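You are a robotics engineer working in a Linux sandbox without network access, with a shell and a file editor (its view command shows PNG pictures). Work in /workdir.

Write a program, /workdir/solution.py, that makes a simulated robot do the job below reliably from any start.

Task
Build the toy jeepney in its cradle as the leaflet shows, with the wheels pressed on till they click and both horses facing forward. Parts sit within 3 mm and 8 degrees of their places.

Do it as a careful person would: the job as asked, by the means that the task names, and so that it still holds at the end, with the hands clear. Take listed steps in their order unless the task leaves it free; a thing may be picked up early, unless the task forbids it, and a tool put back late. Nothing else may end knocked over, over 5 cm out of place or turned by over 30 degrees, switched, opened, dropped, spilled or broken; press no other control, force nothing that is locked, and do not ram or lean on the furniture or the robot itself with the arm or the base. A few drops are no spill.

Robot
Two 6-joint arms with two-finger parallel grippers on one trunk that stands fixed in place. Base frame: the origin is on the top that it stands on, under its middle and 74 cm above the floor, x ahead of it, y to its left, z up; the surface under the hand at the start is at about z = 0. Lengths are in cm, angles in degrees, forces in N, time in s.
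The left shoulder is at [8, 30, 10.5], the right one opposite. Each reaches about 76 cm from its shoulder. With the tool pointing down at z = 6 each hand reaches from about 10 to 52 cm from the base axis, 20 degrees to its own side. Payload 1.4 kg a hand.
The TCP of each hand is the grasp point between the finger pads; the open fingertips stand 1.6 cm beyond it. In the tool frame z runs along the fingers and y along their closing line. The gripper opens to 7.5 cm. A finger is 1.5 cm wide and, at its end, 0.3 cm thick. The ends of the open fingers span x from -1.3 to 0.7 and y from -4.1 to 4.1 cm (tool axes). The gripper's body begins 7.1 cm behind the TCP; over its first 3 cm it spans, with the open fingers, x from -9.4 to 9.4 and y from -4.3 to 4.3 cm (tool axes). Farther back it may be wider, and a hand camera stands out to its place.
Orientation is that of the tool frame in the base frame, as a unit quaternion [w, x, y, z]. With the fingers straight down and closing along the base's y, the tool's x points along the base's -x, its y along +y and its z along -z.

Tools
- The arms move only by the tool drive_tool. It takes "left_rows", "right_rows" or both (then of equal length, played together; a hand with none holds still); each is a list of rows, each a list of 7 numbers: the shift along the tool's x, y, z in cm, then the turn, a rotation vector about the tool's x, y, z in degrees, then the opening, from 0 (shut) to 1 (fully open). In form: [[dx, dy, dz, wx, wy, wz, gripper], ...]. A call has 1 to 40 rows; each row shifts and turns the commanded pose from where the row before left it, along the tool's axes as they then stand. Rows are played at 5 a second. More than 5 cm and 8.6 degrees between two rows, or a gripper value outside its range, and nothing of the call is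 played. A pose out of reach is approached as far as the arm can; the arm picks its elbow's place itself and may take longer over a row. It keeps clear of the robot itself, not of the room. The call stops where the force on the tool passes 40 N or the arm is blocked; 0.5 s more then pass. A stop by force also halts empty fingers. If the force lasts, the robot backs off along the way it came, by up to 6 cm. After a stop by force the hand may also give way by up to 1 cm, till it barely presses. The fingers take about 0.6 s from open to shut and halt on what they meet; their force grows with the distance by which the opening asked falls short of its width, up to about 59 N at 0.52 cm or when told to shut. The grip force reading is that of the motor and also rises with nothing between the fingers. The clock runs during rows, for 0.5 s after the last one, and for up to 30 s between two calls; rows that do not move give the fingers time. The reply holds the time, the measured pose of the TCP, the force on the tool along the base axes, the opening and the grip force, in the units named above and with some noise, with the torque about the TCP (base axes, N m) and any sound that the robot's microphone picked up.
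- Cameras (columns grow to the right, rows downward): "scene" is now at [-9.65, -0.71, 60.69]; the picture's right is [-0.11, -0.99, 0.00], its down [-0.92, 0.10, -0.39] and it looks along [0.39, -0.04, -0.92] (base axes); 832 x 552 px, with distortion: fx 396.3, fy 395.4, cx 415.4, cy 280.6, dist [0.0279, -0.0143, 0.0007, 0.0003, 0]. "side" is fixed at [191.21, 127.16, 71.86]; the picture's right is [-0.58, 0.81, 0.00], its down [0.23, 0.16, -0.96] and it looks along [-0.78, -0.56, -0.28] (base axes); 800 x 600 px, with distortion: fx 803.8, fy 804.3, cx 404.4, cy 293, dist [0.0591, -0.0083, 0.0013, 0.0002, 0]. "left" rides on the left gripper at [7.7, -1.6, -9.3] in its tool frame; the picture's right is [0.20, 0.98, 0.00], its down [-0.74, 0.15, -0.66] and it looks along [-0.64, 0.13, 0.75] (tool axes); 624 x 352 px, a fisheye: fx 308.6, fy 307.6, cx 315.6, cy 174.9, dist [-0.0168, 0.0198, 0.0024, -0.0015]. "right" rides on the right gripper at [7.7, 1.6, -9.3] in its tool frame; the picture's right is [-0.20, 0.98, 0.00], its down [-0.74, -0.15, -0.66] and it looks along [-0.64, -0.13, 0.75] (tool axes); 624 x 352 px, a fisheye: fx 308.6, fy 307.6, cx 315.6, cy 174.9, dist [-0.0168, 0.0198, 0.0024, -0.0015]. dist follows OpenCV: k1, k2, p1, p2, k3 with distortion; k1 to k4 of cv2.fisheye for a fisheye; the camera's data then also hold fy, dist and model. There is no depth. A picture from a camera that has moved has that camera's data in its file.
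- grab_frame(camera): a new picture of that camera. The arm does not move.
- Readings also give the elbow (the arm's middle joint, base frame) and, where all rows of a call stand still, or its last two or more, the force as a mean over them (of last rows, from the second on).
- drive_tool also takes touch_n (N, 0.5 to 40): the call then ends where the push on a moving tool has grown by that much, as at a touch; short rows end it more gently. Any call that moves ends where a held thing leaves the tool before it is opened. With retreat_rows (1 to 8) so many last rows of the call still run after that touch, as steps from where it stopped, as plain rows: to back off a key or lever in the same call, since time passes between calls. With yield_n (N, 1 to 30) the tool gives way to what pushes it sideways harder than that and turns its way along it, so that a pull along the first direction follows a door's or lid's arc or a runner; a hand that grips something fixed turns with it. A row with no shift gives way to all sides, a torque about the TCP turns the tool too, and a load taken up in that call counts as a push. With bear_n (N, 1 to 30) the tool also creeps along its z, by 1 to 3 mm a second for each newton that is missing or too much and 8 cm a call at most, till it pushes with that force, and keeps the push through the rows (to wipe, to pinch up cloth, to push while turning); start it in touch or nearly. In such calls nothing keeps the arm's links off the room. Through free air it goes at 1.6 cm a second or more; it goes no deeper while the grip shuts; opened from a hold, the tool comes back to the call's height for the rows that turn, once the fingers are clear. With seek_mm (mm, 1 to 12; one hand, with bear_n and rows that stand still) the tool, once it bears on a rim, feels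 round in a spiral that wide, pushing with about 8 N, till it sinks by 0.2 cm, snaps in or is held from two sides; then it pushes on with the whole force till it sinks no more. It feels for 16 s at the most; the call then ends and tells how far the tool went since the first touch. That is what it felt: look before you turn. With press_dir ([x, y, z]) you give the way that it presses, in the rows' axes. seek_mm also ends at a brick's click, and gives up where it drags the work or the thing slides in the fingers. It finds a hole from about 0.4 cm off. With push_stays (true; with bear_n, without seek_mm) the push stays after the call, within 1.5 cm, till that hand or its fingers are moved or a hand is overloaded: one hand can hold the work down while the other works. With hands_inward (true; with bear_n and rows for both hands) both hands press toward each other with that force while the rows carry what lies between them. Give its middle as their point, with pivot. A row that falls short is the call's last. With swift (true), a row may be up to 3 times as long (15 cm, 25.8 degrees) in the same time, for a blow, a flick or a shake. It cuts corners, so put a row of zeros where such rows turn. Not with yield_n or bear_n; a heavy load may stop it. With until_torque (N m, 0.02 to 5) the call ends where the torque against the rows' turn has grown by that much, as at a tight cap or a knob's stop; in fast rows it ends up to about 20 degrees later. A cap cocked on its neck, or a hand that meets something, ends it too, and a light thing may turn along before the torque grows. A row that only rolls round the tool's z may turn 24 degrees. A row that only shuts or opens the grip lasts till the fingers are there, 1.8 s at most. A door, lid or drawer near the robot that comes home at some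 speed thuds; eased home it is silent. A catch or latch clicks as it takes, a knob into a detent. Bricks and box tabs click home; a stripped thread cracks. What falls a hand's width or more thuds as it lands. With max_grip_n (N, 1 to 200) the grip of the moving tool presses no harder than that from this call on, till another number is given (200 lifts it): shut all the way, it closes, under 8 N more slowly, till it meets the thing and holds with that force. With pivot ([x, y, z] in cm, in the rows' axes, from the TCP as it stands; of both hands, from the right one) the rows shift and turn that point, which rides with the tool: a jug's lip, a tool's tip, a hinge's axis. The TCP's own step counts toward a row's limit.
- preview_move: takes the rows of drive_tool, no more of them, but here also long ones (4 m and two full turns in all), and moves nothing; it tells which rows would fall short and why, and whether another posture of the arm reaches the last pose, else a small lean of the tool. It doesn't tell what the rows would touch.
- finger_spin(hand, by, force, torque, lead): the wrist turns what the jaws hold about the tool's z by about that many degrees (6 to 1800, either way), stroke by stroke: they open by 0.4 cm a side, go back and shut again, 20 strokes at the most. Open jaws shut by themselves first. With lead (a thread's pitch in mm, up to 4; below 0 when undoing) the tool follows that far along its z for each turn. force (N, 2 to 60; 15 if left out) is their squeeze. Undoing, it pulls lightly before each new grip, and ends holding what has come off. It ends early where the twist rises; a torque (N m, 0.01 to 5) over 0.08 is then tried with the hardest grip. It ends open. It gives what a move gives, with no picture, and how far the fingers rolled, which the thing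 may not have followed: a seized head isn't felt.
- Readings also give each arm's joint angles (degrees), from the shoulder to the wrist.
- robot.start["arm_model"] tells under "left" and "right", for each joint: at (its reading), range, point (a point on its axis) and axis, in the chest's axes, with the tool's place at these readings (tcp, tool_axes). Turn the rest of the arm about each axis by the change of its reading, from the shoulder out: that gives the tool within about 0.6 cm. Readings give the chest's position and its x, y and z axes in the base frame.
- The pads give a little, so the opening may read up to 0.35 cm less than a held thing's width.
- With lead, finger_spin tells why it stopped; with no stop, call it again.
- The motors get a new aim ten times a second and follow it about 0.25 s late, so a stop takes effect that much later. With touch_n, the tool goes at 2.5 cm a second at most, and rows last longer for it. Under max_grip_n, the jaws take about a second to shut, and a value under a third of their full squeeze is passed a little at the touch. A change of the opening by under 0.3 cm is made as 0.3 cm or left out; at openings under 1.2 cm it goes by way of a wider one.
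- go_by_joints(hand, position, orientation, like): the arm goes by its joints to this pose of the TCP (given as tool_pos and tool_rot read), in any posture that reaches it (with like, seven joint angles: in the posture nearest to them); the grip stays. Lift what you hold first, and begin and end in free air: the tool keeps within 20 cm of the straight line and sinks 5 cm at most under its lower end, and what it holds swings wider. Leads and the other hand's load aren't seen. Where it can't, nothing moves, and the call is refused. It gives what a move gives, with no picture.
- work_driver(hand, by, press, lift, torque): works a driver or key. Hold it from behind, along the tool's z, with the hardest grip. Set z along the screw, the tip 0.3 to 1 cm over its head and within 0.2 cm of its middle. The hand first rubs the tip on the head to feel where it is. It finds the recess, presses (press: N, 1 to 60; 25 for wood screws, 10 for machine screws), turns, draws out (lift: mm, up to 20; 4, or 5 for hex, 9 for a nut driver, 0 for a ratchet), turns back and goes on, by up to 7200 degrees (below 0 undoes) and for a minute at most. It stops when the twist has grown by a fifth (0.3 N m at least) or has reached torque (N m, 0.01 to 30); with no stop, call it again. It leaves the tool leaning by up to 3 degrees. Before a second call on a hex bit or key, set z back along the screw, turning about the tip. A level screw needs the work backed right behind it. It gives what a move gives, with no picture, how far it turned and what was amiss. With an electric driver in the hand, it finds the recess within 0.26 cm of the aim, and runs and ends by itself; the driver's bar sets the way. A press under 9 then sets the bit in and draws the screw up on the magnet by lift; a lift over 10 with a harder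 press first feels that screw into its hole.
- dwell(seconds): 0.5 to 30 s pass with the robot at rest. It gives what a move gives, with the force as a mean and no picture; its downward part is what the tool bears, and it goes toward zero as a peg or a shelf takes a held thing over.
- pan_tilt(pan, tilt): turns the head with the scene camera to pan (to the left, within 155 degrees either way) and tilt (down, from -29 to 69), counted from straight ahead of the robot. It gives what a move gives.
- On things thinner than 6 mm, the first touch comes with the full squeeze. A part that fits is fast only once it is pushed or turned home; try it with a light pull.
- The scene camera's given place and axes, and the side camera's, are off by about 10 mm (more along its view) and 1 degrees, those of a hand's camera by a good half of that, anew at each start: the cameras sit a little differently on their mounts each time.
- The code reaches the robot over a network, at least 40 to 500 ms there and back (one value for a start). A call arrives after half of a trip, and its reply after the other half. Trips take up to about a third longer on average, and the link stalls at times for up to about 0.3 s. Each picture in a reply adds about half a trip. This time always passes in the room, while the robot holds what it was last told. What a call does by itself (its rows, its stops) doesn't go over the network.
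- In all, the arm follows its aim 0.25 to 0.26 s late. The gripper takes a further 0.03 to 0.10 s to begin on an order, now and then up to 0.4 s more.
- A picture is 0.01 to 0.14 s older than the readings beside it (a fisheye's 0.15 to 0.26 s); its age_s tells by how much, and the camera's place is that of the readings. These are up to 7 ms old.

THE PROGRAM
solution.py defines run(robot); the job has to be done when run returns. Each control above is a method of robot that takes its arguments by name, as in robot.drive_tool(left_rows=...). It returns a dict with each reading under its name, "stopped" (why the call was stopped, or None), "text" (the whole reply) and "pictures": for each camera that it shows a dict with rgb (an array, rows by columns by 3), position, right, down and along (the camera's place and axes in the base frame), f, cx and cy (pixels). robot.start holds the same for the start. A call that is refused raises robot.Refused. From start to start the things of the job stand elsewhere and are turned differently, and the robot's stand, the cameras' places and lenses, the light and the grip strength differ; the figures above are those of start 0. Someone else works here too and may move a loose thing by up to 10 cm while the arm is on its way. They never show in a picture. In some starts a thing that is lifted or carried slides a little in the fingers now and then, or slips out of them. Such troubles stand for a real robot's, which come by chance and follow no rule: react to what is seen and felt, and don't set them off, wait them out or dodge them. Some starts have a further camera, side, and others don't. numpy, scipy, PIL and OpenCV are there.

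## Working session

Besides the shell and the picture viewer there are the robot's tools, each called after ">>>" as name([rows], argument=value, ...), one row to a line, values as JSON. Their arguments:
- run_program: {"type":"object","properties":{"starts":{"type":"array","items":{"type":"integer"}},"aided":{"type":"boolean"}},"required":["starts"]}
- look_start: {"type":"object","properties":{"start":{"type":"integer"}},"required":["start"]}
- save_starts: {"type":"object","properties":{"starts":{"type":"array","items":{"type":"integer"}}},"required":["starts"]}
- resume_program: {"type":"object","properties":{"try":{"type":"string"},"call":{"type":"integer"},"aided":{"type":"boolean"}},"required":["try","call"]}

Start 0 reads:
clock: 0.0
left_tool_pos: [39.95, 29.74, 12.49]
left_tool_rot: [0.004, -0.003, 1.0, -0.004]
left_ft_force: [-1.5, 0.3, -1.1]
left_torque: [0.01, -0.02, 0.0]
left_width: 7.5
left_grip_force: 0.1
left_joint angles: [0.2, 24.6, 0.0, 74.5, 80.4, 89.6, 0.5]
left_elbow: [18.98, 29.99, 34.5]
right_tool_pos: [30.54, -29.8, 17.95]
right_tool_rot: [0.242, 0.0, 0.97, 0.002]
right_ft_force: [-0.4, 0.5, -0.3]
right_torque: [-0.01, 0.03, -0.01]
right_width: 7.5
right_grip_force: 0.1
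right_joint angles: [0.4, -20.7, 0.0, 110.6, 62.1, 90.0, 0.5]
right_elbow: [-1.29, -30.09, 35.2]
chest position: [-0.02, 0.01, 10.51]
chest axes: [[1.0, 0.0, 0.0], [0.0, 1.0, 0.0], [0.0, 0.0, 1.0]]
head pan, tilt: [-6.4, 67.2]
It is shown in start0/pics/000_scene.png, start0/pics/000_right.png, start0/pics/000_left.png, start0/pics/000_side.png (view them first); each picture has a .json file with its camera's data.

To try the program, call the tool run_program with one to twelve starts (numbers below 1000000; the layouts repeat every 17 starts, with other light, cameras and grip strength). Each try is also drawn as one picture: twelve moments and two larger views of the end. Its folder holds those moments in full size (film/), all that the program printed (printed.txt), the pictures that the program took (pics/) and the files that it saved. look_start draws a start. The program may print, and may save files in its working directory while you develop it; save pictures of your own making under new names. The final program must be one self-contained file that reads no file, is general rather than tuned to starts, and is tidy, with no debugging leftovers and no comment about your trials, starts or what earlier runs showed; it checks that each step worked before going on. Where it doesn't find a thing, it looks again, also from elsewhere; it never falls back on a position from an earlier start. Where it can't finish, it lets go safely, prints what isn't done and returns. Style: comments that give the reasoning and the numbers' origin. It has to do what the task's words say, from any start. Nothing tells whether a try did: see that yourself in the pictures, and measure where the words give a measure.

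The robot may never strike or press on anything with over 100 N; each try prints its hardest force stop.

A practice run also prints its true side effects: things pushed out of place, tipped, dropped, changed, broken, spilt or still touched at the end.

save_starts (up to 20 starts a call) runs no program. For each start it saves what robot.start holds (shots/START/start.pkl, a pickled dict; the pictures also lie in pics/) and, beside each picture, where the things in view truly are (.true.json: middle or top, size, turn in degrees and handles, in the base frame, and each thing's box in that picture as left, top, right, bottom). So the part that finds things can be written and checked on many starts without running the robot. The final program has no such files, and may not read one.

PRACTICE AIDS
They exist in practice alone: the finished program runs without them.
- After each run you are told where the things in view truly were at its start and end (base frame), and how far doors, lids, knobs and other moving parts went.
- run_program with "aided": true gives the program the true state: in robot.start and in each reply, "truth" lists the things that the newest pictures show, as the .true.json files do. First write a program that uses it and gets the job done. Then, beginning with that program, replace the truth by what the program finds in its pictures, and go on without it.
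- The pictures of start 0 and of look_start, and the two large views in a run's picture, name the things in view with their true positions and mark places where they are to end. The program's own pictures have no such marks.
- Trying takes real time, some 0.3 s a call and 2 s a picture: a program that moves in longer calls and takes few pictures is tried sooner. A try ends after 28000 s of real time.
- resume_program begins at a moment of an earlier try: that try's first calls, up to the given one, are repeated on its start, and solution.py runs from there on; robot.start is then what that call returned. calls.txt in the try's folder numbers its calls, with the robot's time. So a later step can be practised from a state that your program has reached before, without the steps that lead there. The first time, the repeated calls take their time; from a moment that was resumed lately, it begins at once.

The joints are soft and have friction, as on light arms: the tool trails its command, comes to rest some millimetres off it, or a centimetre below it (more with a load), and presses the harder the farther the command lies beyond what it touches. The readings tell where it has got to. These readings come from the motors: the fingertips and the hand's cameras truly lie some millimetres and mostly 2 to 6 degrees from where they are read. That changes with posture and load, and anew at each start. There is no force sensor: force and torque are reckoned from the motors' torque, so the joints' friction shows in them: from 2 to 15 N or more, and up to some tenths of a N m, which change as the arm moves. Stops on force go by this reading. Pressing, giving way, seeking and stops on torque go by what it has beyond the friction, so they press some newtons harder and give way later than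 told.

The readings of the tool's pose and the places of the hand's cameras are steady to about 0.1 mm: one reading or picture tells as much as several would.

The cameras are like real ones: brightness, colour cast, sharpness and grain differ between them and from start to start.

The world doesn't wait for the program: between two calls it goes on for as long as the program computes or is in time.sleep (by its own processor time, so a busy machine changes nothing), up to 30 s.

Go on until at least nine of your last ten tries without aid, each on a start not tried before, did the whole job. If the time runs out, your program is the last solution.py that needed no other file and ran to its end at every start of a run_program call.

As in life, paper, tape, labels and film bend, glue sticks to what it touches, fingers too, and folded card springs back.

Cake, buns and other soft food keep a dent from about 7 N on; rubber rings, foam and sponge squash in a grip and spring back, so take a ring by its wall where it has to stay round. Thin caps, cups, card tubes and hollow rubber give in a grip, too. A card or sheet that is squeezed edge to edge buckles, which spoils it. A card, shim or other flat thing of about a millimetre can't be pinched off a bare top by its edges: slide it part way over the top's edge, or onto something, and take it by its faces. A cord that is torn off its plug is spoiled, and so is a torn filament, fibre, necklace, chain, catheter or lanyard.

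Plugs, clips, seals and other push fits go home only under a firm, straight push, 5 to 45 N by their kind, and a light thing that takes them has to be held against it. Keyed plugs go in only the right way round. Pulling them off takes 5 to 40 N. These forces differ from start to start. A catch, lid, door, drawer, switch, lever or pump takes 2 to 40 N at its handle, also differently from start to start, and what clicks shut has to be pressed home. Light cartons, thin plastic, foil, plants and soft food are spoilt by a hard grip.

```bash
cd /workdir; ls -laR . | head -60; cat start0/pics/*.json; nproc; free -g; python3 -c "import cv2, scipy, numpy, sys; print(cv2.__version__, scipy.__version__, numpy.__version__, sys.version)"
```

```text
.:
total 16
drwxr-xr-x  4 agent agent 4096 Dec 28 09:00 .
drwxr-xr-x 22 root  root  4096 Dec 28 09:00 ..
drwxr-xr-x  2 agent agent 4096 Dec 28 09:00 pics
drwxr-xr-x  3 agent agent 4096 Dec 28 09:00 start0

./pics:
total 8
drwxr-xr-x 2 agent agent 4096 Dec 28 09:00 .
drwxr-xr-x 4 agent agent 4096 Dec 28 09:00 ..

./start0:
total 12
drwxr-xr-x 3 agent agent 4096 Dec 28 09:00 .
drwxr-xr-x 4 agent agent 4096 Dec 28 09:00 ..
drwxr-xr-x 2 agent agent 4096 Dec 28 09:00 pics

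./start0/pics:
total 1872
drwxr-xr-x 2 agent agent   4096 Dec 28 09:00 .
drwxr-xr-x 3 agent agent   4096 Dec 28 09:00 ..
-rw-r--r-- 1 agent agent    269 Jan  1  1970 000_left.json
-rw-r--r-- 1 agent agent 347323 Jan  1  1970 000_left.png
-rw-r--r-- 1 agent agent    273 Jan  1  1970 000_right.json
-rw-r--r-- 1 agent agent 313873 Jan  1  1970 000_right.png
-rw-r--r-- 1 agent agent    271 Jan  1  1970 000_scene.json
-rw-r--r-- 1 agent agent 597811 Jan  1  1970 000_scene.png
-rw-r--r-- 1 agent agent    274 Jan  1  1970 000_side.json
-rw-r--r-- 1 agent agent 627414 Jan  1  1970 000_side.png
{"position": [32.1, 28.13, 21.76], "right": [-0.2084, 0.978, -0.008], "down": [0.7327, 0.1616, 0.661], "along": [0.6478, 0.1319, -0.7503], "f": 308.6, "cx": 315.6, "cy": 174.9, "fy": 307.6, "dist": [-0.0168, 0.0198, 0.0024, -0.0015], "model": "fisheye", "age_s": 0.212}{"position": [19.32, -28.18, 22.6], "right": [0.1794, 0.9788, 0.0992], "down": [0.3449, -0.1571, 0.9255], "along": [0.9213, -0.1318, -0.3657], "f": 308.6, "cx": 315.6, "cy": 174.9, "fy": 307.6, "dist": [-0.0168, 0.0198, 0.0024, -0.0015], "model": "fisheye", "age_s": 0.167}{"position": [-9.65, -0.71, 60.69], "right": [-0.1106, -0.9939, 0.0], "down": [-0.916, 0.102, -0.388], "along": [0.3857, -0.0429, -0.9216], "f": 396.3, "cx": 415.4, "cy": 280.6, "fy": 395.4, "dist": [0.0279, -0.0143, 0.0007, 0.0003, 0], "model": "radial", "age_s": 0.082}{"position": [191.21, 127.16, 71.86], "right": [-0.5797, 0.8148, 0.0], "down": [0.2259, 0.1607, -0.9608], "along": [-0.7829, -0.557, -0.2773], "f": 803.8, "cx": 404.4, "cy": 293.0, "fy": 804.3, "dist": [0.0591, -0.0083, 0.0013, 0.0002, 0], "model": "radial", "age_s": 0.092}2
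               total        used        free      shared  buff/cache   available
Mem:               3           0           3           0           0           3
Swap:              0           0           0
4.12.0 1.16.1 2.3.5 3.13.15 (main, Aug  5 2026, 12:25:43) [GCC 15.3.0]
```

View /workdir/start0/pics/000_scene.png

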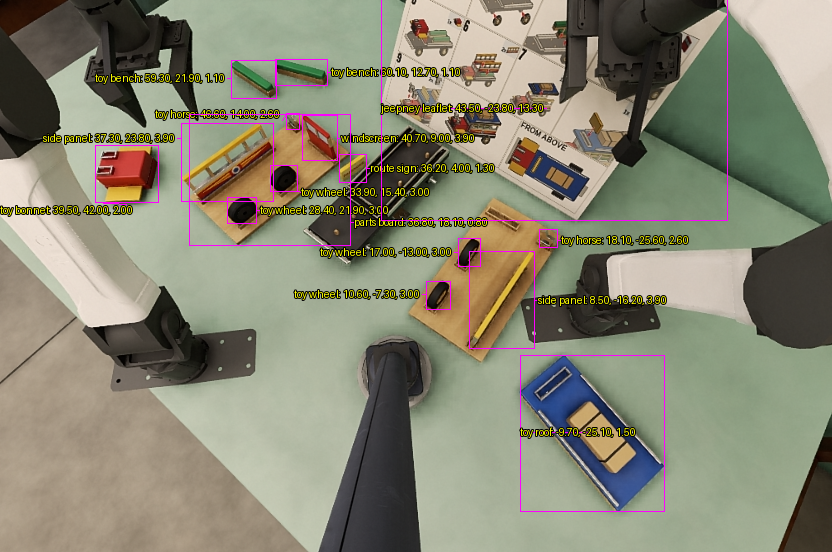

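View /workdir/start0/pics/000_right.png

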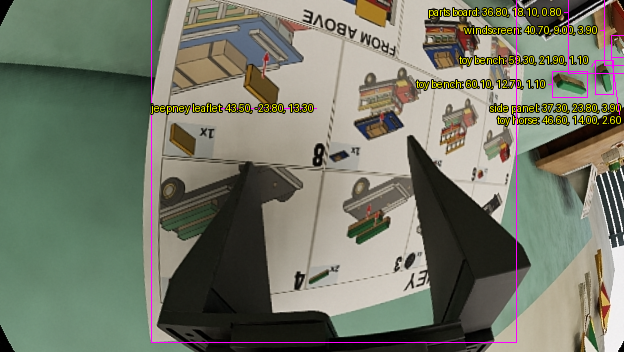

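View /workdir/start0/pics/000_left.png

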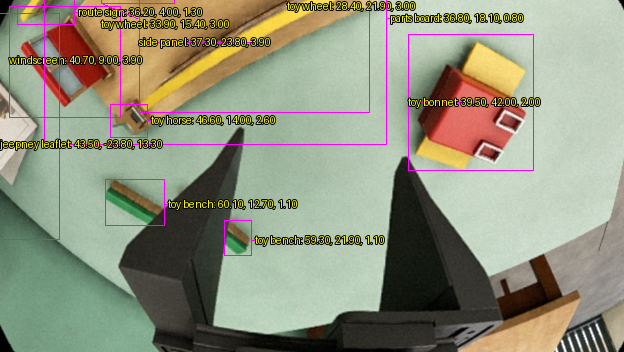

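View /workdir/start0/pics/000_side.png

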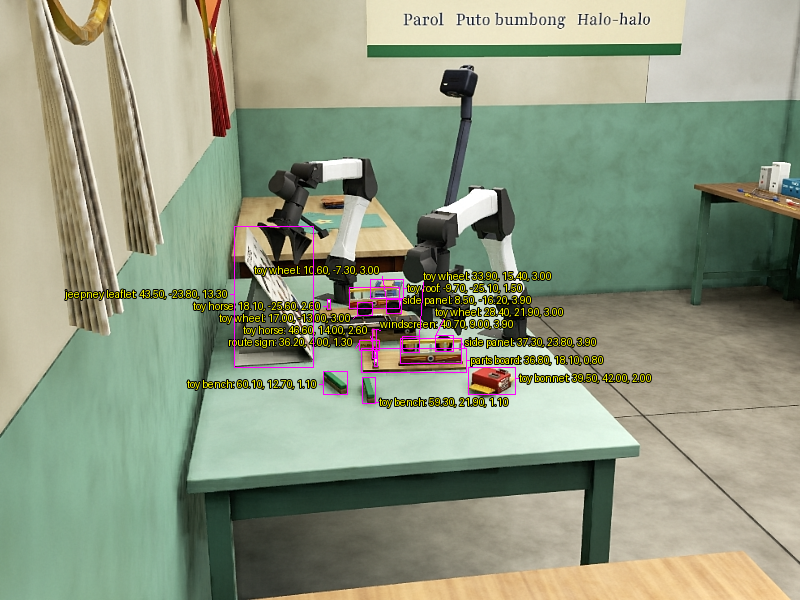

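>>> save_starts(starts=[0,1,2,3,4,5,6,7,8,9,10,11,12,13,14,15,16])

```text
shots/0: start.pkl, pics/000_scene.true.json, pics/000_right.true.json, pics/000_left.true.json, pics/000_side.true.json
shots/1: start.pkl, pics/000_scene.true.json, pics/000_right.true.json, pics/000_left.true.json, pics/000_side.true.json
shots/2: start.pkl, pics/000_scene.true.json, pics/000_right.true.json, pics/000_left.true.json, pics/000_side.true.json
shots/3: start.pkl, pics/000_scene.true.json, pics/000_right.true.json, pics/000_left.true.json, pics/000_side.true.json
shots/4: start.pkl, pics/000_scene.true.json, pics/000_right.true.json, pics/000_left.true.json, pics/000_side.true.json
shots/5: start.pkl, pics/000_scene.true.json, pics/000_right.true.json, pics/000_left.true.json, pics/000_side.true.json
shots/6: start.pkl, pics/000_scene.true.json, pics/000_right.true.json, pics/000_left.true.json, pics/000_side.true.json
shots/7: start.pkl, pics/000_scene.true.json, pics/000_right.true.json, pics/000_left.true.json, pics/000_side.true.json
shots/8: start.pkl, pics/000_scene.true.json, pics/000_right.true.json, pics/000_left.true.json, pics/000_side.true.json
shots/9: start.pkl, pics/000_scene.true.json, pics/000_right.true.json, pics/000_left.true.json, pics/000_side.true.json
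shots/10: start.pkl, pics/000_scene.true.json, pics/000_right.true.json, pics/000_left.true.json, pics/000_side.true.json
shots/11: start.pkl, pics/000_scene.true.json, pics/000_right.true.json, pics/000_left.true.json, pics/000_side.true.json
shots/12: start.pkl, pics/000_scene.true.json, pics/000_right.true.json, pics/000_left.true.json, pics/000_side.true.json
shots/13: start.pkl, pics/000_scene.true.json, pics/000_right.true.json, pics/000_left.true.json, pics/000_side.true.json
shots/14: start.pkl, pics/000_scene.true.json, pics/000_right.true.json, pics/000_left.true.json, pics/000_side.true.json
shots/15: start.pkl, pics/000_scene.true.json, pics/000_right.true.json, pics/000_left.true.json, pics/000_side.true.json
shots/16: start.pkl, pics/000_scene.true.json, pics/000_right.true.json, pics/000_left.true.json, pics/000_side.true.json
```

```bash
cd /workdir; ls shots/0 shots/0/pics; cat shots/0/pics/000_scene.true.json; echo; python3 -c "
import pickle, pprint
d=pickle.load(open('shots/0/start.pkl','rb'))
for k,v in d.items():
    if k=='pictures':
        for c,p in v.items():
            print(c,{a:(b if a!='rgb' else b.shape) for a,b in p.items()})
    else: print(k, ':', v)
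"
```

```text
shots/0:
pics
start.pkl

shots/0/pics:
000_left.json
000_left.png
000_left.true.json
000_right.json
000_right.png
000_right.true.json
000_scene.json
000_scene.png
000_scene.true.json
000_side.json
000_side.png
000_side.true.json
{"time_s": 0.0, "things": [{"name": "side panel", "centre": [37.3, 23.8, 3.9], "size": [15.0, 0.7, 6.2], "yaw": -50.0, "tilt": 0, "foot_top_z": [0.8, 7.0], "box": [181, 123, 273, 201]}, {"name": "toy horse", "centre": [46.6, 14.0, 2.6], "size": [3.0, 0.8, 3.6], "yaw": 40.0, "tilt": 0, "foot_top_z": [0.8, 4.4], "box": [286, 113, 299, 129]}, {"name": "toy bench", "centre": [60.1, 12.7, 1.1], "size": [10.0, 1.6, 2.2], "yaw": 65.0, "tilt": 0, "foot_top_z": [0.0, 2.2], "box": [275, 59, 327, 85]}, {"name": "side panel", "centre": [8.5, -16.2, 3.9], "size": [15.0, 0.7, 6.2], "yaw": -42.0, "tilt": 0, "foot_top_z": [0.8, 7.0], "box": [469, 251, 534, 348]}, {"name": "toy horse", "centre": [18.1, -25.6, 2.6], "size": [3.0, 0.8, 3.6], "yaw": -132.0, "tilt": 0, "foot_top_z": [0.8, 4.4], "box": [539, 229, 557, 247]}, {"name": "toy bench", "centre": [59.3, 21.9, 1.1], "size": [10.0, 1.6, 2.2], "yaw": -135.0, "tilt": 0, "foot_top_z": [0.0, 2.2], "box": [231, 60, 276, 98]}, {"name": "windscreen", "centre": [40.7, 9.0, 3.9], "size": [0.7, 6.1, 6.2], "yaw": -50.0, "tilt": 0, "foot_top_z": [0.8, 7.0], "box": [302, 115, 337, 160]}, {"name": "toy bonnet", "centre": [39.5, 42.0, 2.0], "size": [7.2, 11.2, 4.0], "yaw": -93.0, "tilt": 0, "foot_top_z": [0.0, 4.0], "box": [95, 145, 158, 202]}, {"name": "toy roof", "centre": [-9.7, -25.1, 1.5], "size": [18.0, 8.7, 2.9], "yaw": -150.0, "tilt": 0, "foot_top_z": [0.0, 2.9], "box": [520, 355, 664, 511]}, {"name": "route sign", "centre": [36.2, 4.0, 1.3], "size": [0.7, 5.2, 2.6], "yaw": -144.0, "tilt": 0, "foot_top_z":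 [0.0, 2.6], "box": [339, 154, 366, 182]}, {"name": "toy wheel", "centre": [28.4, 21.9, 3.0], "size": [4.4, 4.4, 1.4], "yaw": -50.0, "tilt": 90, "foot_top_z": [0.6, 5.4], "box": [227, 197, 256, 223]}, {"name": "toy wheel", "centre": [33.9, 15.4, 3.0], "size": [4.4, 4.4, 1.4], "yaw": -50.0, "tilt": 90, "foot_top_z": [0.6, 5.4], "box": [270, 165, 297, 191]}, {"name": "toy wheel", "centre": [10.6, -7.3, 3.0], "size": [4.4, 4.4, 1.4], "yaw": 138.0, "tilt": 90, "foot_top_z": [0.6, 5.4], "box": [426, 281, 450, 309]}, {"name": "toy wheel", "centre": [17.0, -13.0, 3.0], "size": [4.4, 4.4, 1.4], "yaw": 138.0, "tilt": 90, "foot_top_z": [0.6, 5.4], "box": [458, 238, 480, 266]}, {"name": "parts board", "centre": [36.8, 18.1, 0.8], "size": [13.0, 25.0, 1.5], "yaw": -140.0, "tilt": 0, "foot_top_z": [0.0, 1.5], "box": [189, 114, 350, 245]}, {"name": "jeepney leaflet", "centre": [43.5, -23.8, 13.3], "size": [42.0, 19.3, 26.5], "yaw": -134.0, "tilt": 0, "foot_top_z": [0.0, 26.5], "box": [381, -3, 727, 220]}]}
stopped : None
text : clock: 0.0
left_tool_pos: [39.95, 29.74, 12.49]
left_tool_rot: [0.004, -0.003, 1.0, -0.004]
left_ft_force: [-1.5, 0.3, -1.1]
left_torque: [0.01, -0.02, 0.0]
left_width: 7.5
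left_grip_force: 0.1
left_joint angles: [0.2, 24.6, 0.0, 74.5, 80.4, 89.6, 0.5]
left_elbow: [18.98, 29.99, 34.5]
right_tool_pos: [30.54, -29.8, 17.95]
right_tool_rot: [0.242, 0.0, 0.97, 0.002]
right_ft_force: [-0.4, 0.5, -0.3]
right_torque: [-0.01, 0.03, -0.01]
right_width: 7.5
right_grip_force: 0.1
right_joint angles: [0.4, -20.7, 0.0, 110.6, 62.1, 90.0, 0.5]
right_elbow: [-1.29, -30.09, 35.2]
chest position: [-0.02, 0.01, 10.51]
chest axes: [[1.0, 0.0, 0.0], [0.0, 1.0, 0.0], [0.0, 0.0, 1.0]]
head pan, tilt: [-6.4, 67.2]
clock : 0.0
left_tool_pos : [39.95, 29.74, 12.49]
left_tool_rot : [0.004, -0.003, 1.0, -0.004]
left_ft_force : [-1.5, 0.3, -1.1]
left_torque : [0.01, -0.02, 0.0]
left_width : 7.5
left_grip_force : 0.1
left_joint angles : [0.2, 24.6, 0.0, 74.5, 80.4, 89.6, 0.5]
left_elbow : [18.98, 29.99, 34.5]
right_tool_pos : [30.54, -29.8, 17.95]
right_tool_rot : [0.242, 0.0, 0.97, 0.002]
right_ft_force : [-0.4, 0.5, -0.3]
right_torque : [-0.01, 0.03, -0.01]
right_width : 7.5
right_grip_force : 0.1
right_joint angles : [0.4, -20.7, 0.0, 110.6, 62.1, 90.0, 0.5]
right_elbow : [-1.29, -30.09, 35.2]
chest position : [-0.02, 0.01, 10.51]
chest axes : [[1.0, 0.0, 0.0], [0.0, 1.0, 0.0], [0.0, 0.0, 1.0]]
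head pan, tilt : [-6.4, 67.2]
scene {'position': array([-9.65, -0.71, 60.69]), 'right': array([-0.1106, -0.9939,  0.    ]), 'down': array([-0.916,  0.102, -0.388]), 'along': array([ 0.3857, -0.0429, -0.9216]), 'f': 396.3, 'cx': 415.4, 'cy': 280.6, 'fy': 395.4, 'dist': array([ 0.0279, -0.0143,  0.0007,  0.0003,  0.    ]), 'model': 'radial', 'age_s': 0.082, 'rgb': (552, 832, 3)}
right {'position': array([ 19.32, -28.18,  22.6 ]), 'right': array([0.1794, 0.9788, 0.0992]), 'down': array([ 0.3449, -0.1571,  0.9255]), 'along': array([ 0.9213, -0.1318, -0.3657]), 'f': 308.6, 'cx': 315.6, 'cy': 174.9, 'fy': 307.6, 'dist': array([-0.0168,  0.0198,  0.0024, -0.0015]), 'model': 'fisheye', 'age_s': 0.167, 'rgb': (352, 624, 3)}
left {'position': array([32.1 , 28.13, 21.76]), 'right': array([-0.2084,  0.978 , -0.008 ]), 'down': array([0.7327, 0.1616, 0.661 ]), 'along': array([ 0.6478,  0.1319, -0.7503]), 'f': 308.6, 'cx': 315.6, 'cy': 174.9, 'fy': 307.6, 'dist': array([-0.0168,  0.0198,  0.0024, -0.0015]), 'model': 'fisheye', 'age_s': 0.212, 'rgb': (352, 624, 3)}
side {'position': array([191.21, 127.16,  71.86]), 'right': array([-0.5797,  0.8148,  0.    ]), 'down': array([ 0.2259,  0.1607, -0.9608]), 'along': array([-0.7829, -0.557 , -0.2773]), 'f': 803.8, 'cx': 404.4, 'cy': 293.0, 'fy': 804.3, 'dist': array([ 0.0591, -0.0083,  0.0013,  0.0002,  0.    ]), 'model': 'radial', 'age_s': 0.092, 'rgb': (600, 800, 3)}
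arm_model : {'left': {'at': [0.19, 24.64, 0.0, 74.45, 80.43, 89.61, 0.48], 'range': [[-148.0, 173.0], [-88.0, 118.0], [0.0, 0.0], [2.0, 175.0], [-88.0, 88.0], [2.0, 178.0], [-118.0, 118.0]], 'point': [[6.0, 30.0, -4.09], [8.0, 29.99, 0.0], [8.0, 29.99, 0.0], [19.01, 29.96, 24.0], [44.15, 29.87, 26.05], [48.16, 29.86, 18.69], [44.24, 29.85, 15.12]], 'axis': [[0.0, 0.0, -1.0], [0.0033, 1.0, 0.0], [0.0, 0.0, 0.0], [0.0033, 1.0, 0.0], [0.0033, 1.0, 0.0], [1.0, -0.0033, 0.0083], [-0.0082, 0.0068, 0.9999]], 'slides': [False, False, False, False, False, False, False], 'tcp': [39.94, 29.74, 1.99], 'tool_axes': [[-1.0, -0.0051, -0.0082], [-0.0051, 1.0, -0.0069], [0.0082, -0.0068, -0.9999]]}, 'right': {'at': [0.42, -20.69, 0.0, 110.62, 62.11, 90.0, 0.49], 'range': [[-148.0, 173.0], [-88.0, 118.0], [0.0, 0.0], [2.0, 175.0], [-88.0, 88.0], [2.0, 178.0], [-118.0, 118.0]], 'point': [[6.0, -30.0, -4.09], [8.0, -29.98, 0.0], [8.0, -29.98, 0.0], [-1.33, -30.05, 24.7], [23.16, -29.87, 30.73], [30.12, -29.82, 26.05], [28.29, -29.84, 21.08]], 'axis': [[0.0, 0.0, 1.0], [-0.0073, 1.0, 0.0], [0.0, 0.0, 0.0], [-0.0073, 1.0, 0.0], [-0.0073, 1.0, 0.0], [-0.8832, -0.0064, -0.4689], [0.4689, 0.0034, -0.8832]], 'slides': [False, False, False, False, False, False, False], 'tcp': [30.54, -29.78, 7.45], 'tool_axes': [[-0.8832, 0.0021, -0.4689], [0.0002, 1.0, 0.004], [0.4689, 0.0034, -0.8832]]}}
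```

View /workdir/shots/0/pics/000_scene.png

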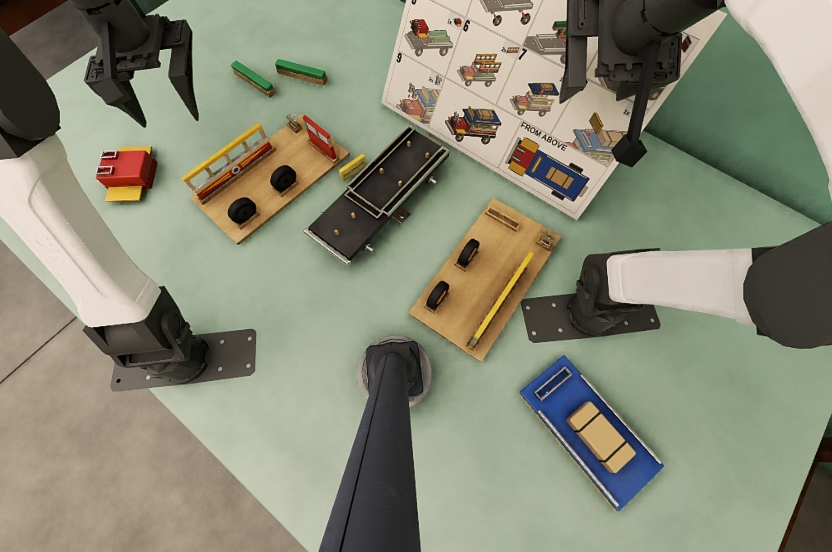

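```bash
cd /workdir; mkdir -p v; python3 -c "
import pickle, cv2, numpy as np
for g,rng in enumerate([range(1,7),range(7,13),range(13,17)]):
    ims=[]
    for s in rng:
        d=pickle.load(open(f'shots/{s}/start.pkl','rb'))
        im=d['pictures']['scene']['rgb'][:,:,::-1].copy()
        cv2.putText(im,str(s),(10,540),0,1,(0,0,255),2)
        ims.append(im)
        print(s, d['head pan, tilt'], d['left_tool_pos'], d['right_tool_pos'], list(d['pictures']), d['pictures']['scene']['position'], d['pictures']['scene']['f'], d['pictures']['left']['f'])
    while len(ims)%2: ims.append(np.zeros_like(ims[0]))
    cv2.imwrite(f'v/m{g}.jpg',np.vstack([np.hstack(ims[i:i+2]) for i in range(0,len(ims),2)]),[1,90])
"
```

```text
Traceback (most recent call last):
  File "<string>", line 10, in <module>
    print(s, d['head pan, tilt'], d['left_tool_pos'], d['right_tool_pos'], list(d['pictures']), d['pictures']['scene']['position'], d['pictures']['scene']['f'], d['pictures']['left']['f'])
             ~^^^^^^^^^^^^^^^^^^
KeyError: 'head pan, tilt'
```

View /workdir/v/m0.jpg

```text
The path /workdir/v/m0.jpg does not exist. Please provide a valid path.
```

```bash
cd /workdir; mkdir -p v; python3 -c "
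import pickle, cv2, numpy as np
for g,rng in enumerate([range(1,7),range(7,13),range(13,17)]):
    ims=[]
    for s in rng:
        d=pickle.load(open(f'shots/{s}/start.pkl','rb'))
        im=d['pictures']['scene']['rgb'][:,:,::-1].copy()
        cv2.putText(im,str(s),(10,540),0,1,(0,0,255),2)
        ims.append(im)
        print(s, d.get('head pan, tilt'), d['left_tool_pos'], d['right_tool_pos'], list(d['pictures']), d['pictures']['scene']['position'], d['pictures']['scene']['f'], d['pictures']['left']['f'])
    while len(ims)%2: ims.append(np.zeros_like(ims[0]))
    cv2.imwrite(f'v/m{g}.jpg',np.vstack([np.hstack(ims[i:i+2]) for i in range(0,len(ims),2)]),[1,90])
d=pickle.load(open(f'shots/1/start.pkl','rb'));print(d['text'])
"
```

```text
1 None [39.91, 29.78, 11.26] [39.96, -29.77, 13.08] ['scene', 'right', 'left', 'side'] [ 26.44 125.39 157.08] 742.8 308.6
2 None [39.86, 29.73, 13.15] [30.56, -29.81, 13.09] ['scene', 'right', 'left', 'side'] [ 52.42 267.61  85.97] 742.8 308.6
3 None [39.96, 29.76, 12.31] [30.65, -29.77, 13.06] ['scene', 'right', 'left', 'side'] [ 66.81 226.18 146.24] 742.8 308.6
4 None [16.9, 53.52, 13.27] [30.71, -29.75, 13.08] ['scene', 'right', 'left', 'side'] [105.18 189.74 110.52] 742.8 308.6
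5 None [15.8, 53.95, 13.22] [38.82, -21.99, 13.13] ['scene', 'right', 'left', 'side'] [ 58.05 272.96 109.91] 742.8 308.6
6 None [39.9, 29.75, 12.26] [30.76, -29.76, 18.09] ['scene', 'right', 'left', 'side'] [109.18 191.56  60.91] 742.8 308.6
7 [28.0, 51.6] [18.72, 62.59, 11.46] [39.86, -29.73, 13.09] ['scene', 'right', 'left', 'side'] [-8.51  3.98 62.72] 345.5 308.6
8 None [39.8, 29.7, 13.47] [30.7, -29.76, 13.08] ['scene', 'right', 'left', 'side'] [122.38  55.5  115.76] 713.1 308.6
9 None [16.05, 53.87, 13.24] [30.81, -29.74, 13.06] ['scene', 'right', 'left', 'side'] [ 92.47 234.93  68.88] 742.8 308.6
10 [24.4, 56.6] [8.66, 64.21, 12.99] [39.95, -29.76, 13.08] ['scene', 'right', 'left', 'side'] [-8.83  3.25 62.01] 403.1 308.6
11 None [18.06, 52.99, 13.17] [30.72, -29.76, 13.05] ['scene', 'right', 'left', 'side'] [ 78.63 210.02 147.48] 742.8 308.6
12 None [39.81, 29.69, 13.2] [39.84, -29.72, 13.11] ['scene', 'right', 'left', 'side'] [ -8.45 151.7  143.54] 742.8 308.6
13 None [15.84, 53.95, 13.18] [30.78, -29.73, 13.08] ['scene', 'right', 'left', 'side'] [122.75 170.09  82.65] 742.8 308.6
14 None [39.91, 29.71, 12.93] [23.94, -46.21, 13.03] ['scene', 'right', 'left', 'side'] [ 69.27 217.42 111.67] 742.8 308.6
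15 None [15.85, 53.94, 13.5] [38.86, -21.93, 13.11] ['scene', 'right', 'left', 'side'] [100.25 269.26 111.9 ] 742.8 308.6
16 None [39.91, 29.76, 13.13] [30.66, -29.72, 13.08] ['scene', 'right', 'left', 'side'] [104.8   31.97 146.17] 697.9 308.6
clock: 0.0
left_tool_pos: [39.91, 29.78, 11.26]
left_tool_rot: [0.004, -0.004, 1.0, -0.002]
left_ft_force: [-0.9, 0.5, 0.7]
left_torque: [-0.01, -0.03, 0.0]
left_width: 7.49
left_grip_force: 0.1
left_joint angles: [0.2, 24.4, 0.0, 77.6, 77.6, 89.8, 0.6]
left_elbow: [18.89, 29.99, 34.49]
right_tool_pos: [39.96, -29.77, 13.08]
right_tool_rot: [0.003, 0.003, 1.0, 0.003]
right_ft_force: [-1.3, -0.5, 1.1]
right_torque: [0.0, -0.01, -0.05]
right_width: 7.49
right_grip_force: 0.0
right_joint angles: [0.2, 24.9, 0.0, 72.7, 82.0, 89.7, 0.5]
right_elbow: [19.11, -30.02, 34.5]
chest position: [0.0, -0.02, 10.5]
chest axes: [[1.0, 0.0, 0.0], [0.0, 1.0, 0.0], [0.0, 0.0, 1.0]]
```

View /workdir/v/m0.jpg

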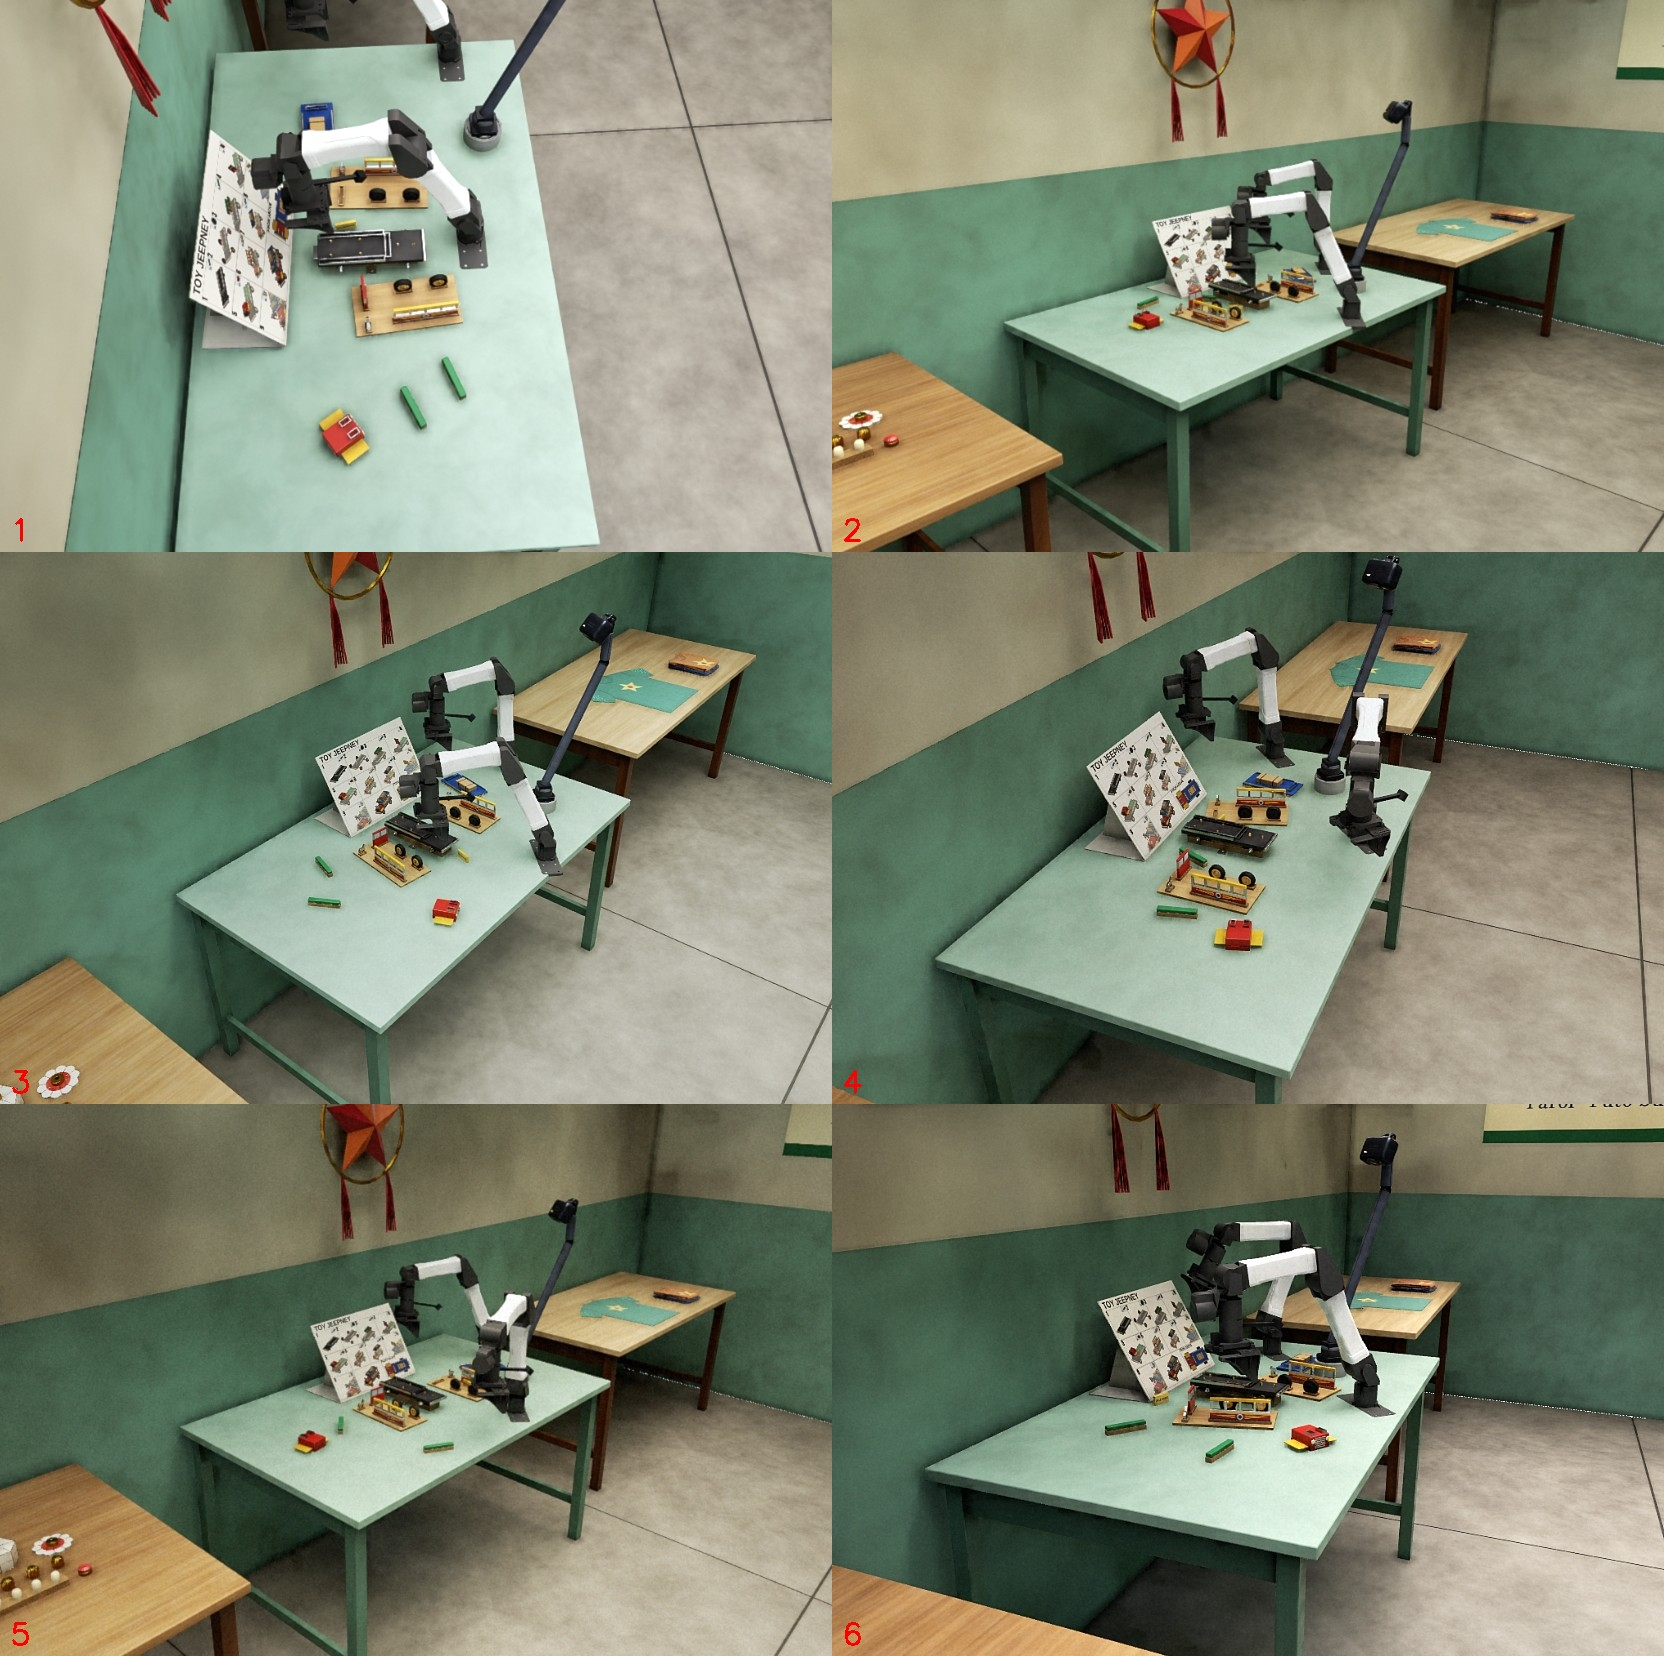

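View /workdir/v/m1.jpg

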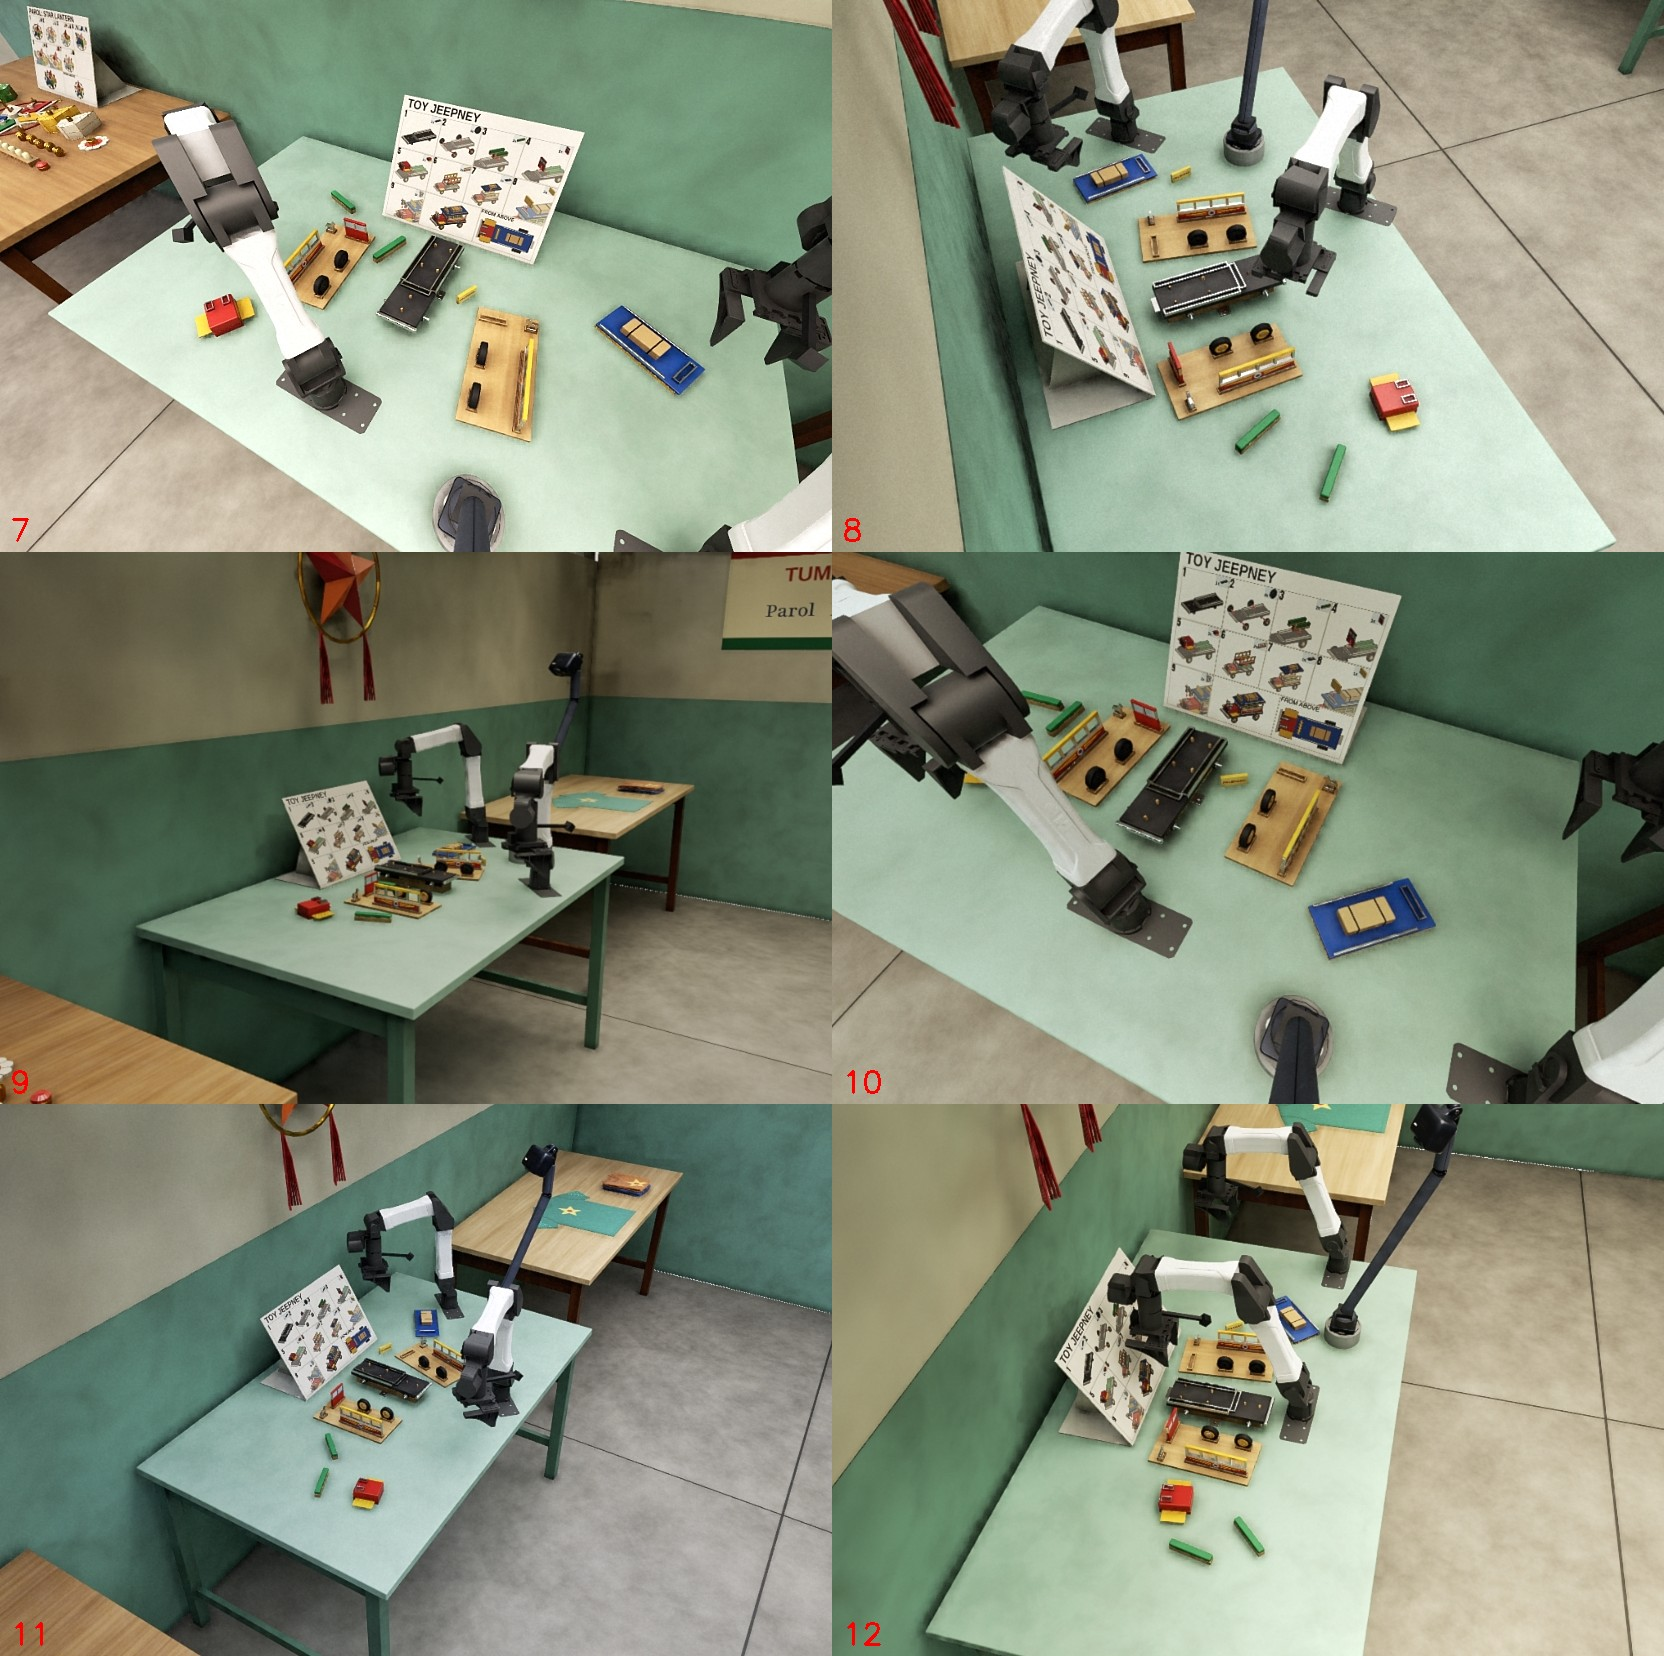

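```bash
cd /workdir; cat > lay.py <<'E'
import json,glob,sys
def things(s):
    T={}
    for f in sorted(glob.glob(f'shots/{s}/pics/*.true.json')):
        for t in json.load(open(f))['things']:
            T[(t['name'],tuple(t['centre']))]=t
    return sorted(T.values(),key=lambda t:t['name'])
if __name__=='__main__':
  names={}
  for s in range(17):
    print(s,' | '.join(f"{t['name'].replace('toy ','')[:7]} {t['centre'][0]:.0f},{t['centre'][1]:.0f},{t['yaw']:.0f}" for t in things(s) if t['name'] not in('toy wheel','toy horse','side panel')))
    for t in things(s): names.setdefault(t['name'],set()).add((tuple(t['size']),tuple(t['foot_top_z']),tuple(t.keys())[6:]))
  for k,v in names.items(): print(k,v)
E
python3 lay.py
```

```text
0 jeepney 44,-24,-134 | parts b 37,18,-140 | route s 36,4,-144 | bench 60,13,65 | bench 59,22,-135 | bonnet 40,42,-93 | roof -10,-25,-150 | windscr 41,9,-50
1 jeepney 31,35,0 | jeepney 60,36,-92 | route s 37,26,100 | bench 14,68,-70 | bench 23,74,-66 | bonnet 38,80,34 | roof 44,-5,92 | windscr 33,47,5
2 jeepney 43,13,-45 | parts b 54,31,-134 | route s 45,25,67 | bench 57,12,158 | bench 76,18,-127 | bonnet 75,37,136 | roof 19,-17,-79 | windscr 59,23,-44
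3 jeepney 47,17,-45 | parts b 57,28,-145 | route s 34,29,-151 | bench 79,29,-64 | bench 79,48,165 | bonnet 43,56,-21 | roof 26,-17,121 | windscr 60,18,-55
4 jeepney 60,-2,-133 | parts b 31,6,-117 | route s 42,10,-58 | bench 55,24,114 | bench 66,46,149 | bonnet 56,61,63 | roof 16,-8,-51 | windscr 60,31,-45
5 jeepney 61,1,-134 | parts b 23,9,-136 | route s 21,10,-146 | bench 37,60,-164 | bench 68,43,90 | bonnet 77,56,143 | roof 12,-12,21 | windscr 56,24,-48
6 jeepney 36,13,-45 | parts b 45,28,-120 | route s 57,9,118 | bench 71,27,8 | bench 55,50,39 | bonnet 34,51,-78 | roof 4,-12,-141 | windscr 52,20,-30
7 parts b 32,50,-85 | parts b 26,3,-79 | route s 38,16,64 | bench 43,38,162 | bench 53,59,69 | bonnet 9,59,-122 | roof 43,-21,62 | windscr 42,47,5
8 jeepney 43,13,-45 | parts b 58,23,-134 | route s 14,-10,-122 | bench 68,33,158 | bench 70,48,2 | bonnet 52,54,-52 | roof 21,-24,-36 | windscr 63,14,-44
9 jeepney 63,-2,-137 | parts b 31,9,-116 | route s 16,2,7 | bench 61,49,-24 | bench 54,22,-42 | bonnet 76,41,29 | roof 20,-16,46 | windscr 58,29,-45
10 jeepney 31,35,0 | parts b 34,53,-93 | route s 37,26,-147 | bench 38,67,-3 | bench 40,76,96 | bonnet 21,73,113 | roof 22,-5,132 | windscr 43,50,-3
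11 jeepney 59,-4,-134 | parts b 22,7,-151 | route s 36,-5,117 | bench 63,42,-86 | bench 68,57,67 | bonnet 56,64,151 | roof 18,-19,-102 | windscr 58,22,-44
12 jeepney 26,35,0 | jeepney 53,30,-89 | route s 30,5,129 | bench 10,69,137 | bench 21,76,-10 | bonnet 28,64,-171 | roof 15,-3,134 | windscr 35,45,-3
13 jeepney 62,-1,-140 | parts b 50,44,-140 | route s 26,24,152 | bench 66,28,-46 | bench 74,52,-48 | bonnet 62,52,-129 | roof 21,-14,-141 | windscr 54,35,-50
14 jeepney 29,-1,-45 | parts b 46,14,-132 | route s 5,8,6 | bench 42,35,108 | bench 75,18,46 | bonnet 55,38,-130 | roof -9,-22,-127 | windscr 51,6,-42
15 jeepney 55,1,-140 | parts b 23,5,-132 | route s 22,33,145 | bench 68,42,-179 | bench 29,50,-66 | bonnet 56,61,-76 | roof 15,-13,145 | windscr 57,26,-41
16 jeepney 43,13,-45 | parts b 56,28,-140 | route s 61,9,-35 | bench 61,42,113 | bench 81,31,3 | bonnet 69,52,37 | roof 24,-23,77 | windscr 60,18,-50
jeepney leaflet {((42.0, 19.3, 26.5), (0.0, 26.5), ('box',))}
parts board {((13.0, 25.0, 1.5), (0.0, 1.5), ('box',))}
route sign {((0.7, 5.2, 2.6), (0.8, 3.4), ('box',)), ((0.7, 5.2, 2.6), (0.0, 2.6), ('box',)), ((0.7, 5.2, 2.6), (0.0, 3.5), ()), ((0.7, 5.2, 2.6), (0.0, 0.7), ('box',)), ((0.7, 5.2, 2.6), (0.0, 2.6), ())}
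side panel {((15.0, 0.7, 6.2), (0.8, 7.0), ('box',))}
toy bench {((10.0, 1.6, 2.2), (0.0, 2.2), ('box',))}
toy bonnet {((7.2, 11.2, 4.0), (0.0, 4.0), ('box',))}
toy horse {((3.0, 0.8, 3.6), (0.8, 4.4), ('box',)), ((3.0, 0.8, 3.6), (0.8, 4.4), ())}
toy roof {((18.0, 8.7, 2.9), (0.0, 2.9), ('box',))}
toy wheel {((4.4, 4.4, 1.4), (0.6, 5.4), ('box',)), ((4.4, 4.4, 1.4), (0.6, 5.4), ())}
windscreen {((0.7, 6.1, 6.2), (0.8, 7.0), ('box',))}
jeepney chassis {((27.0, 9.2, 3.6), (2.0, 5.6), ('box',))}
```

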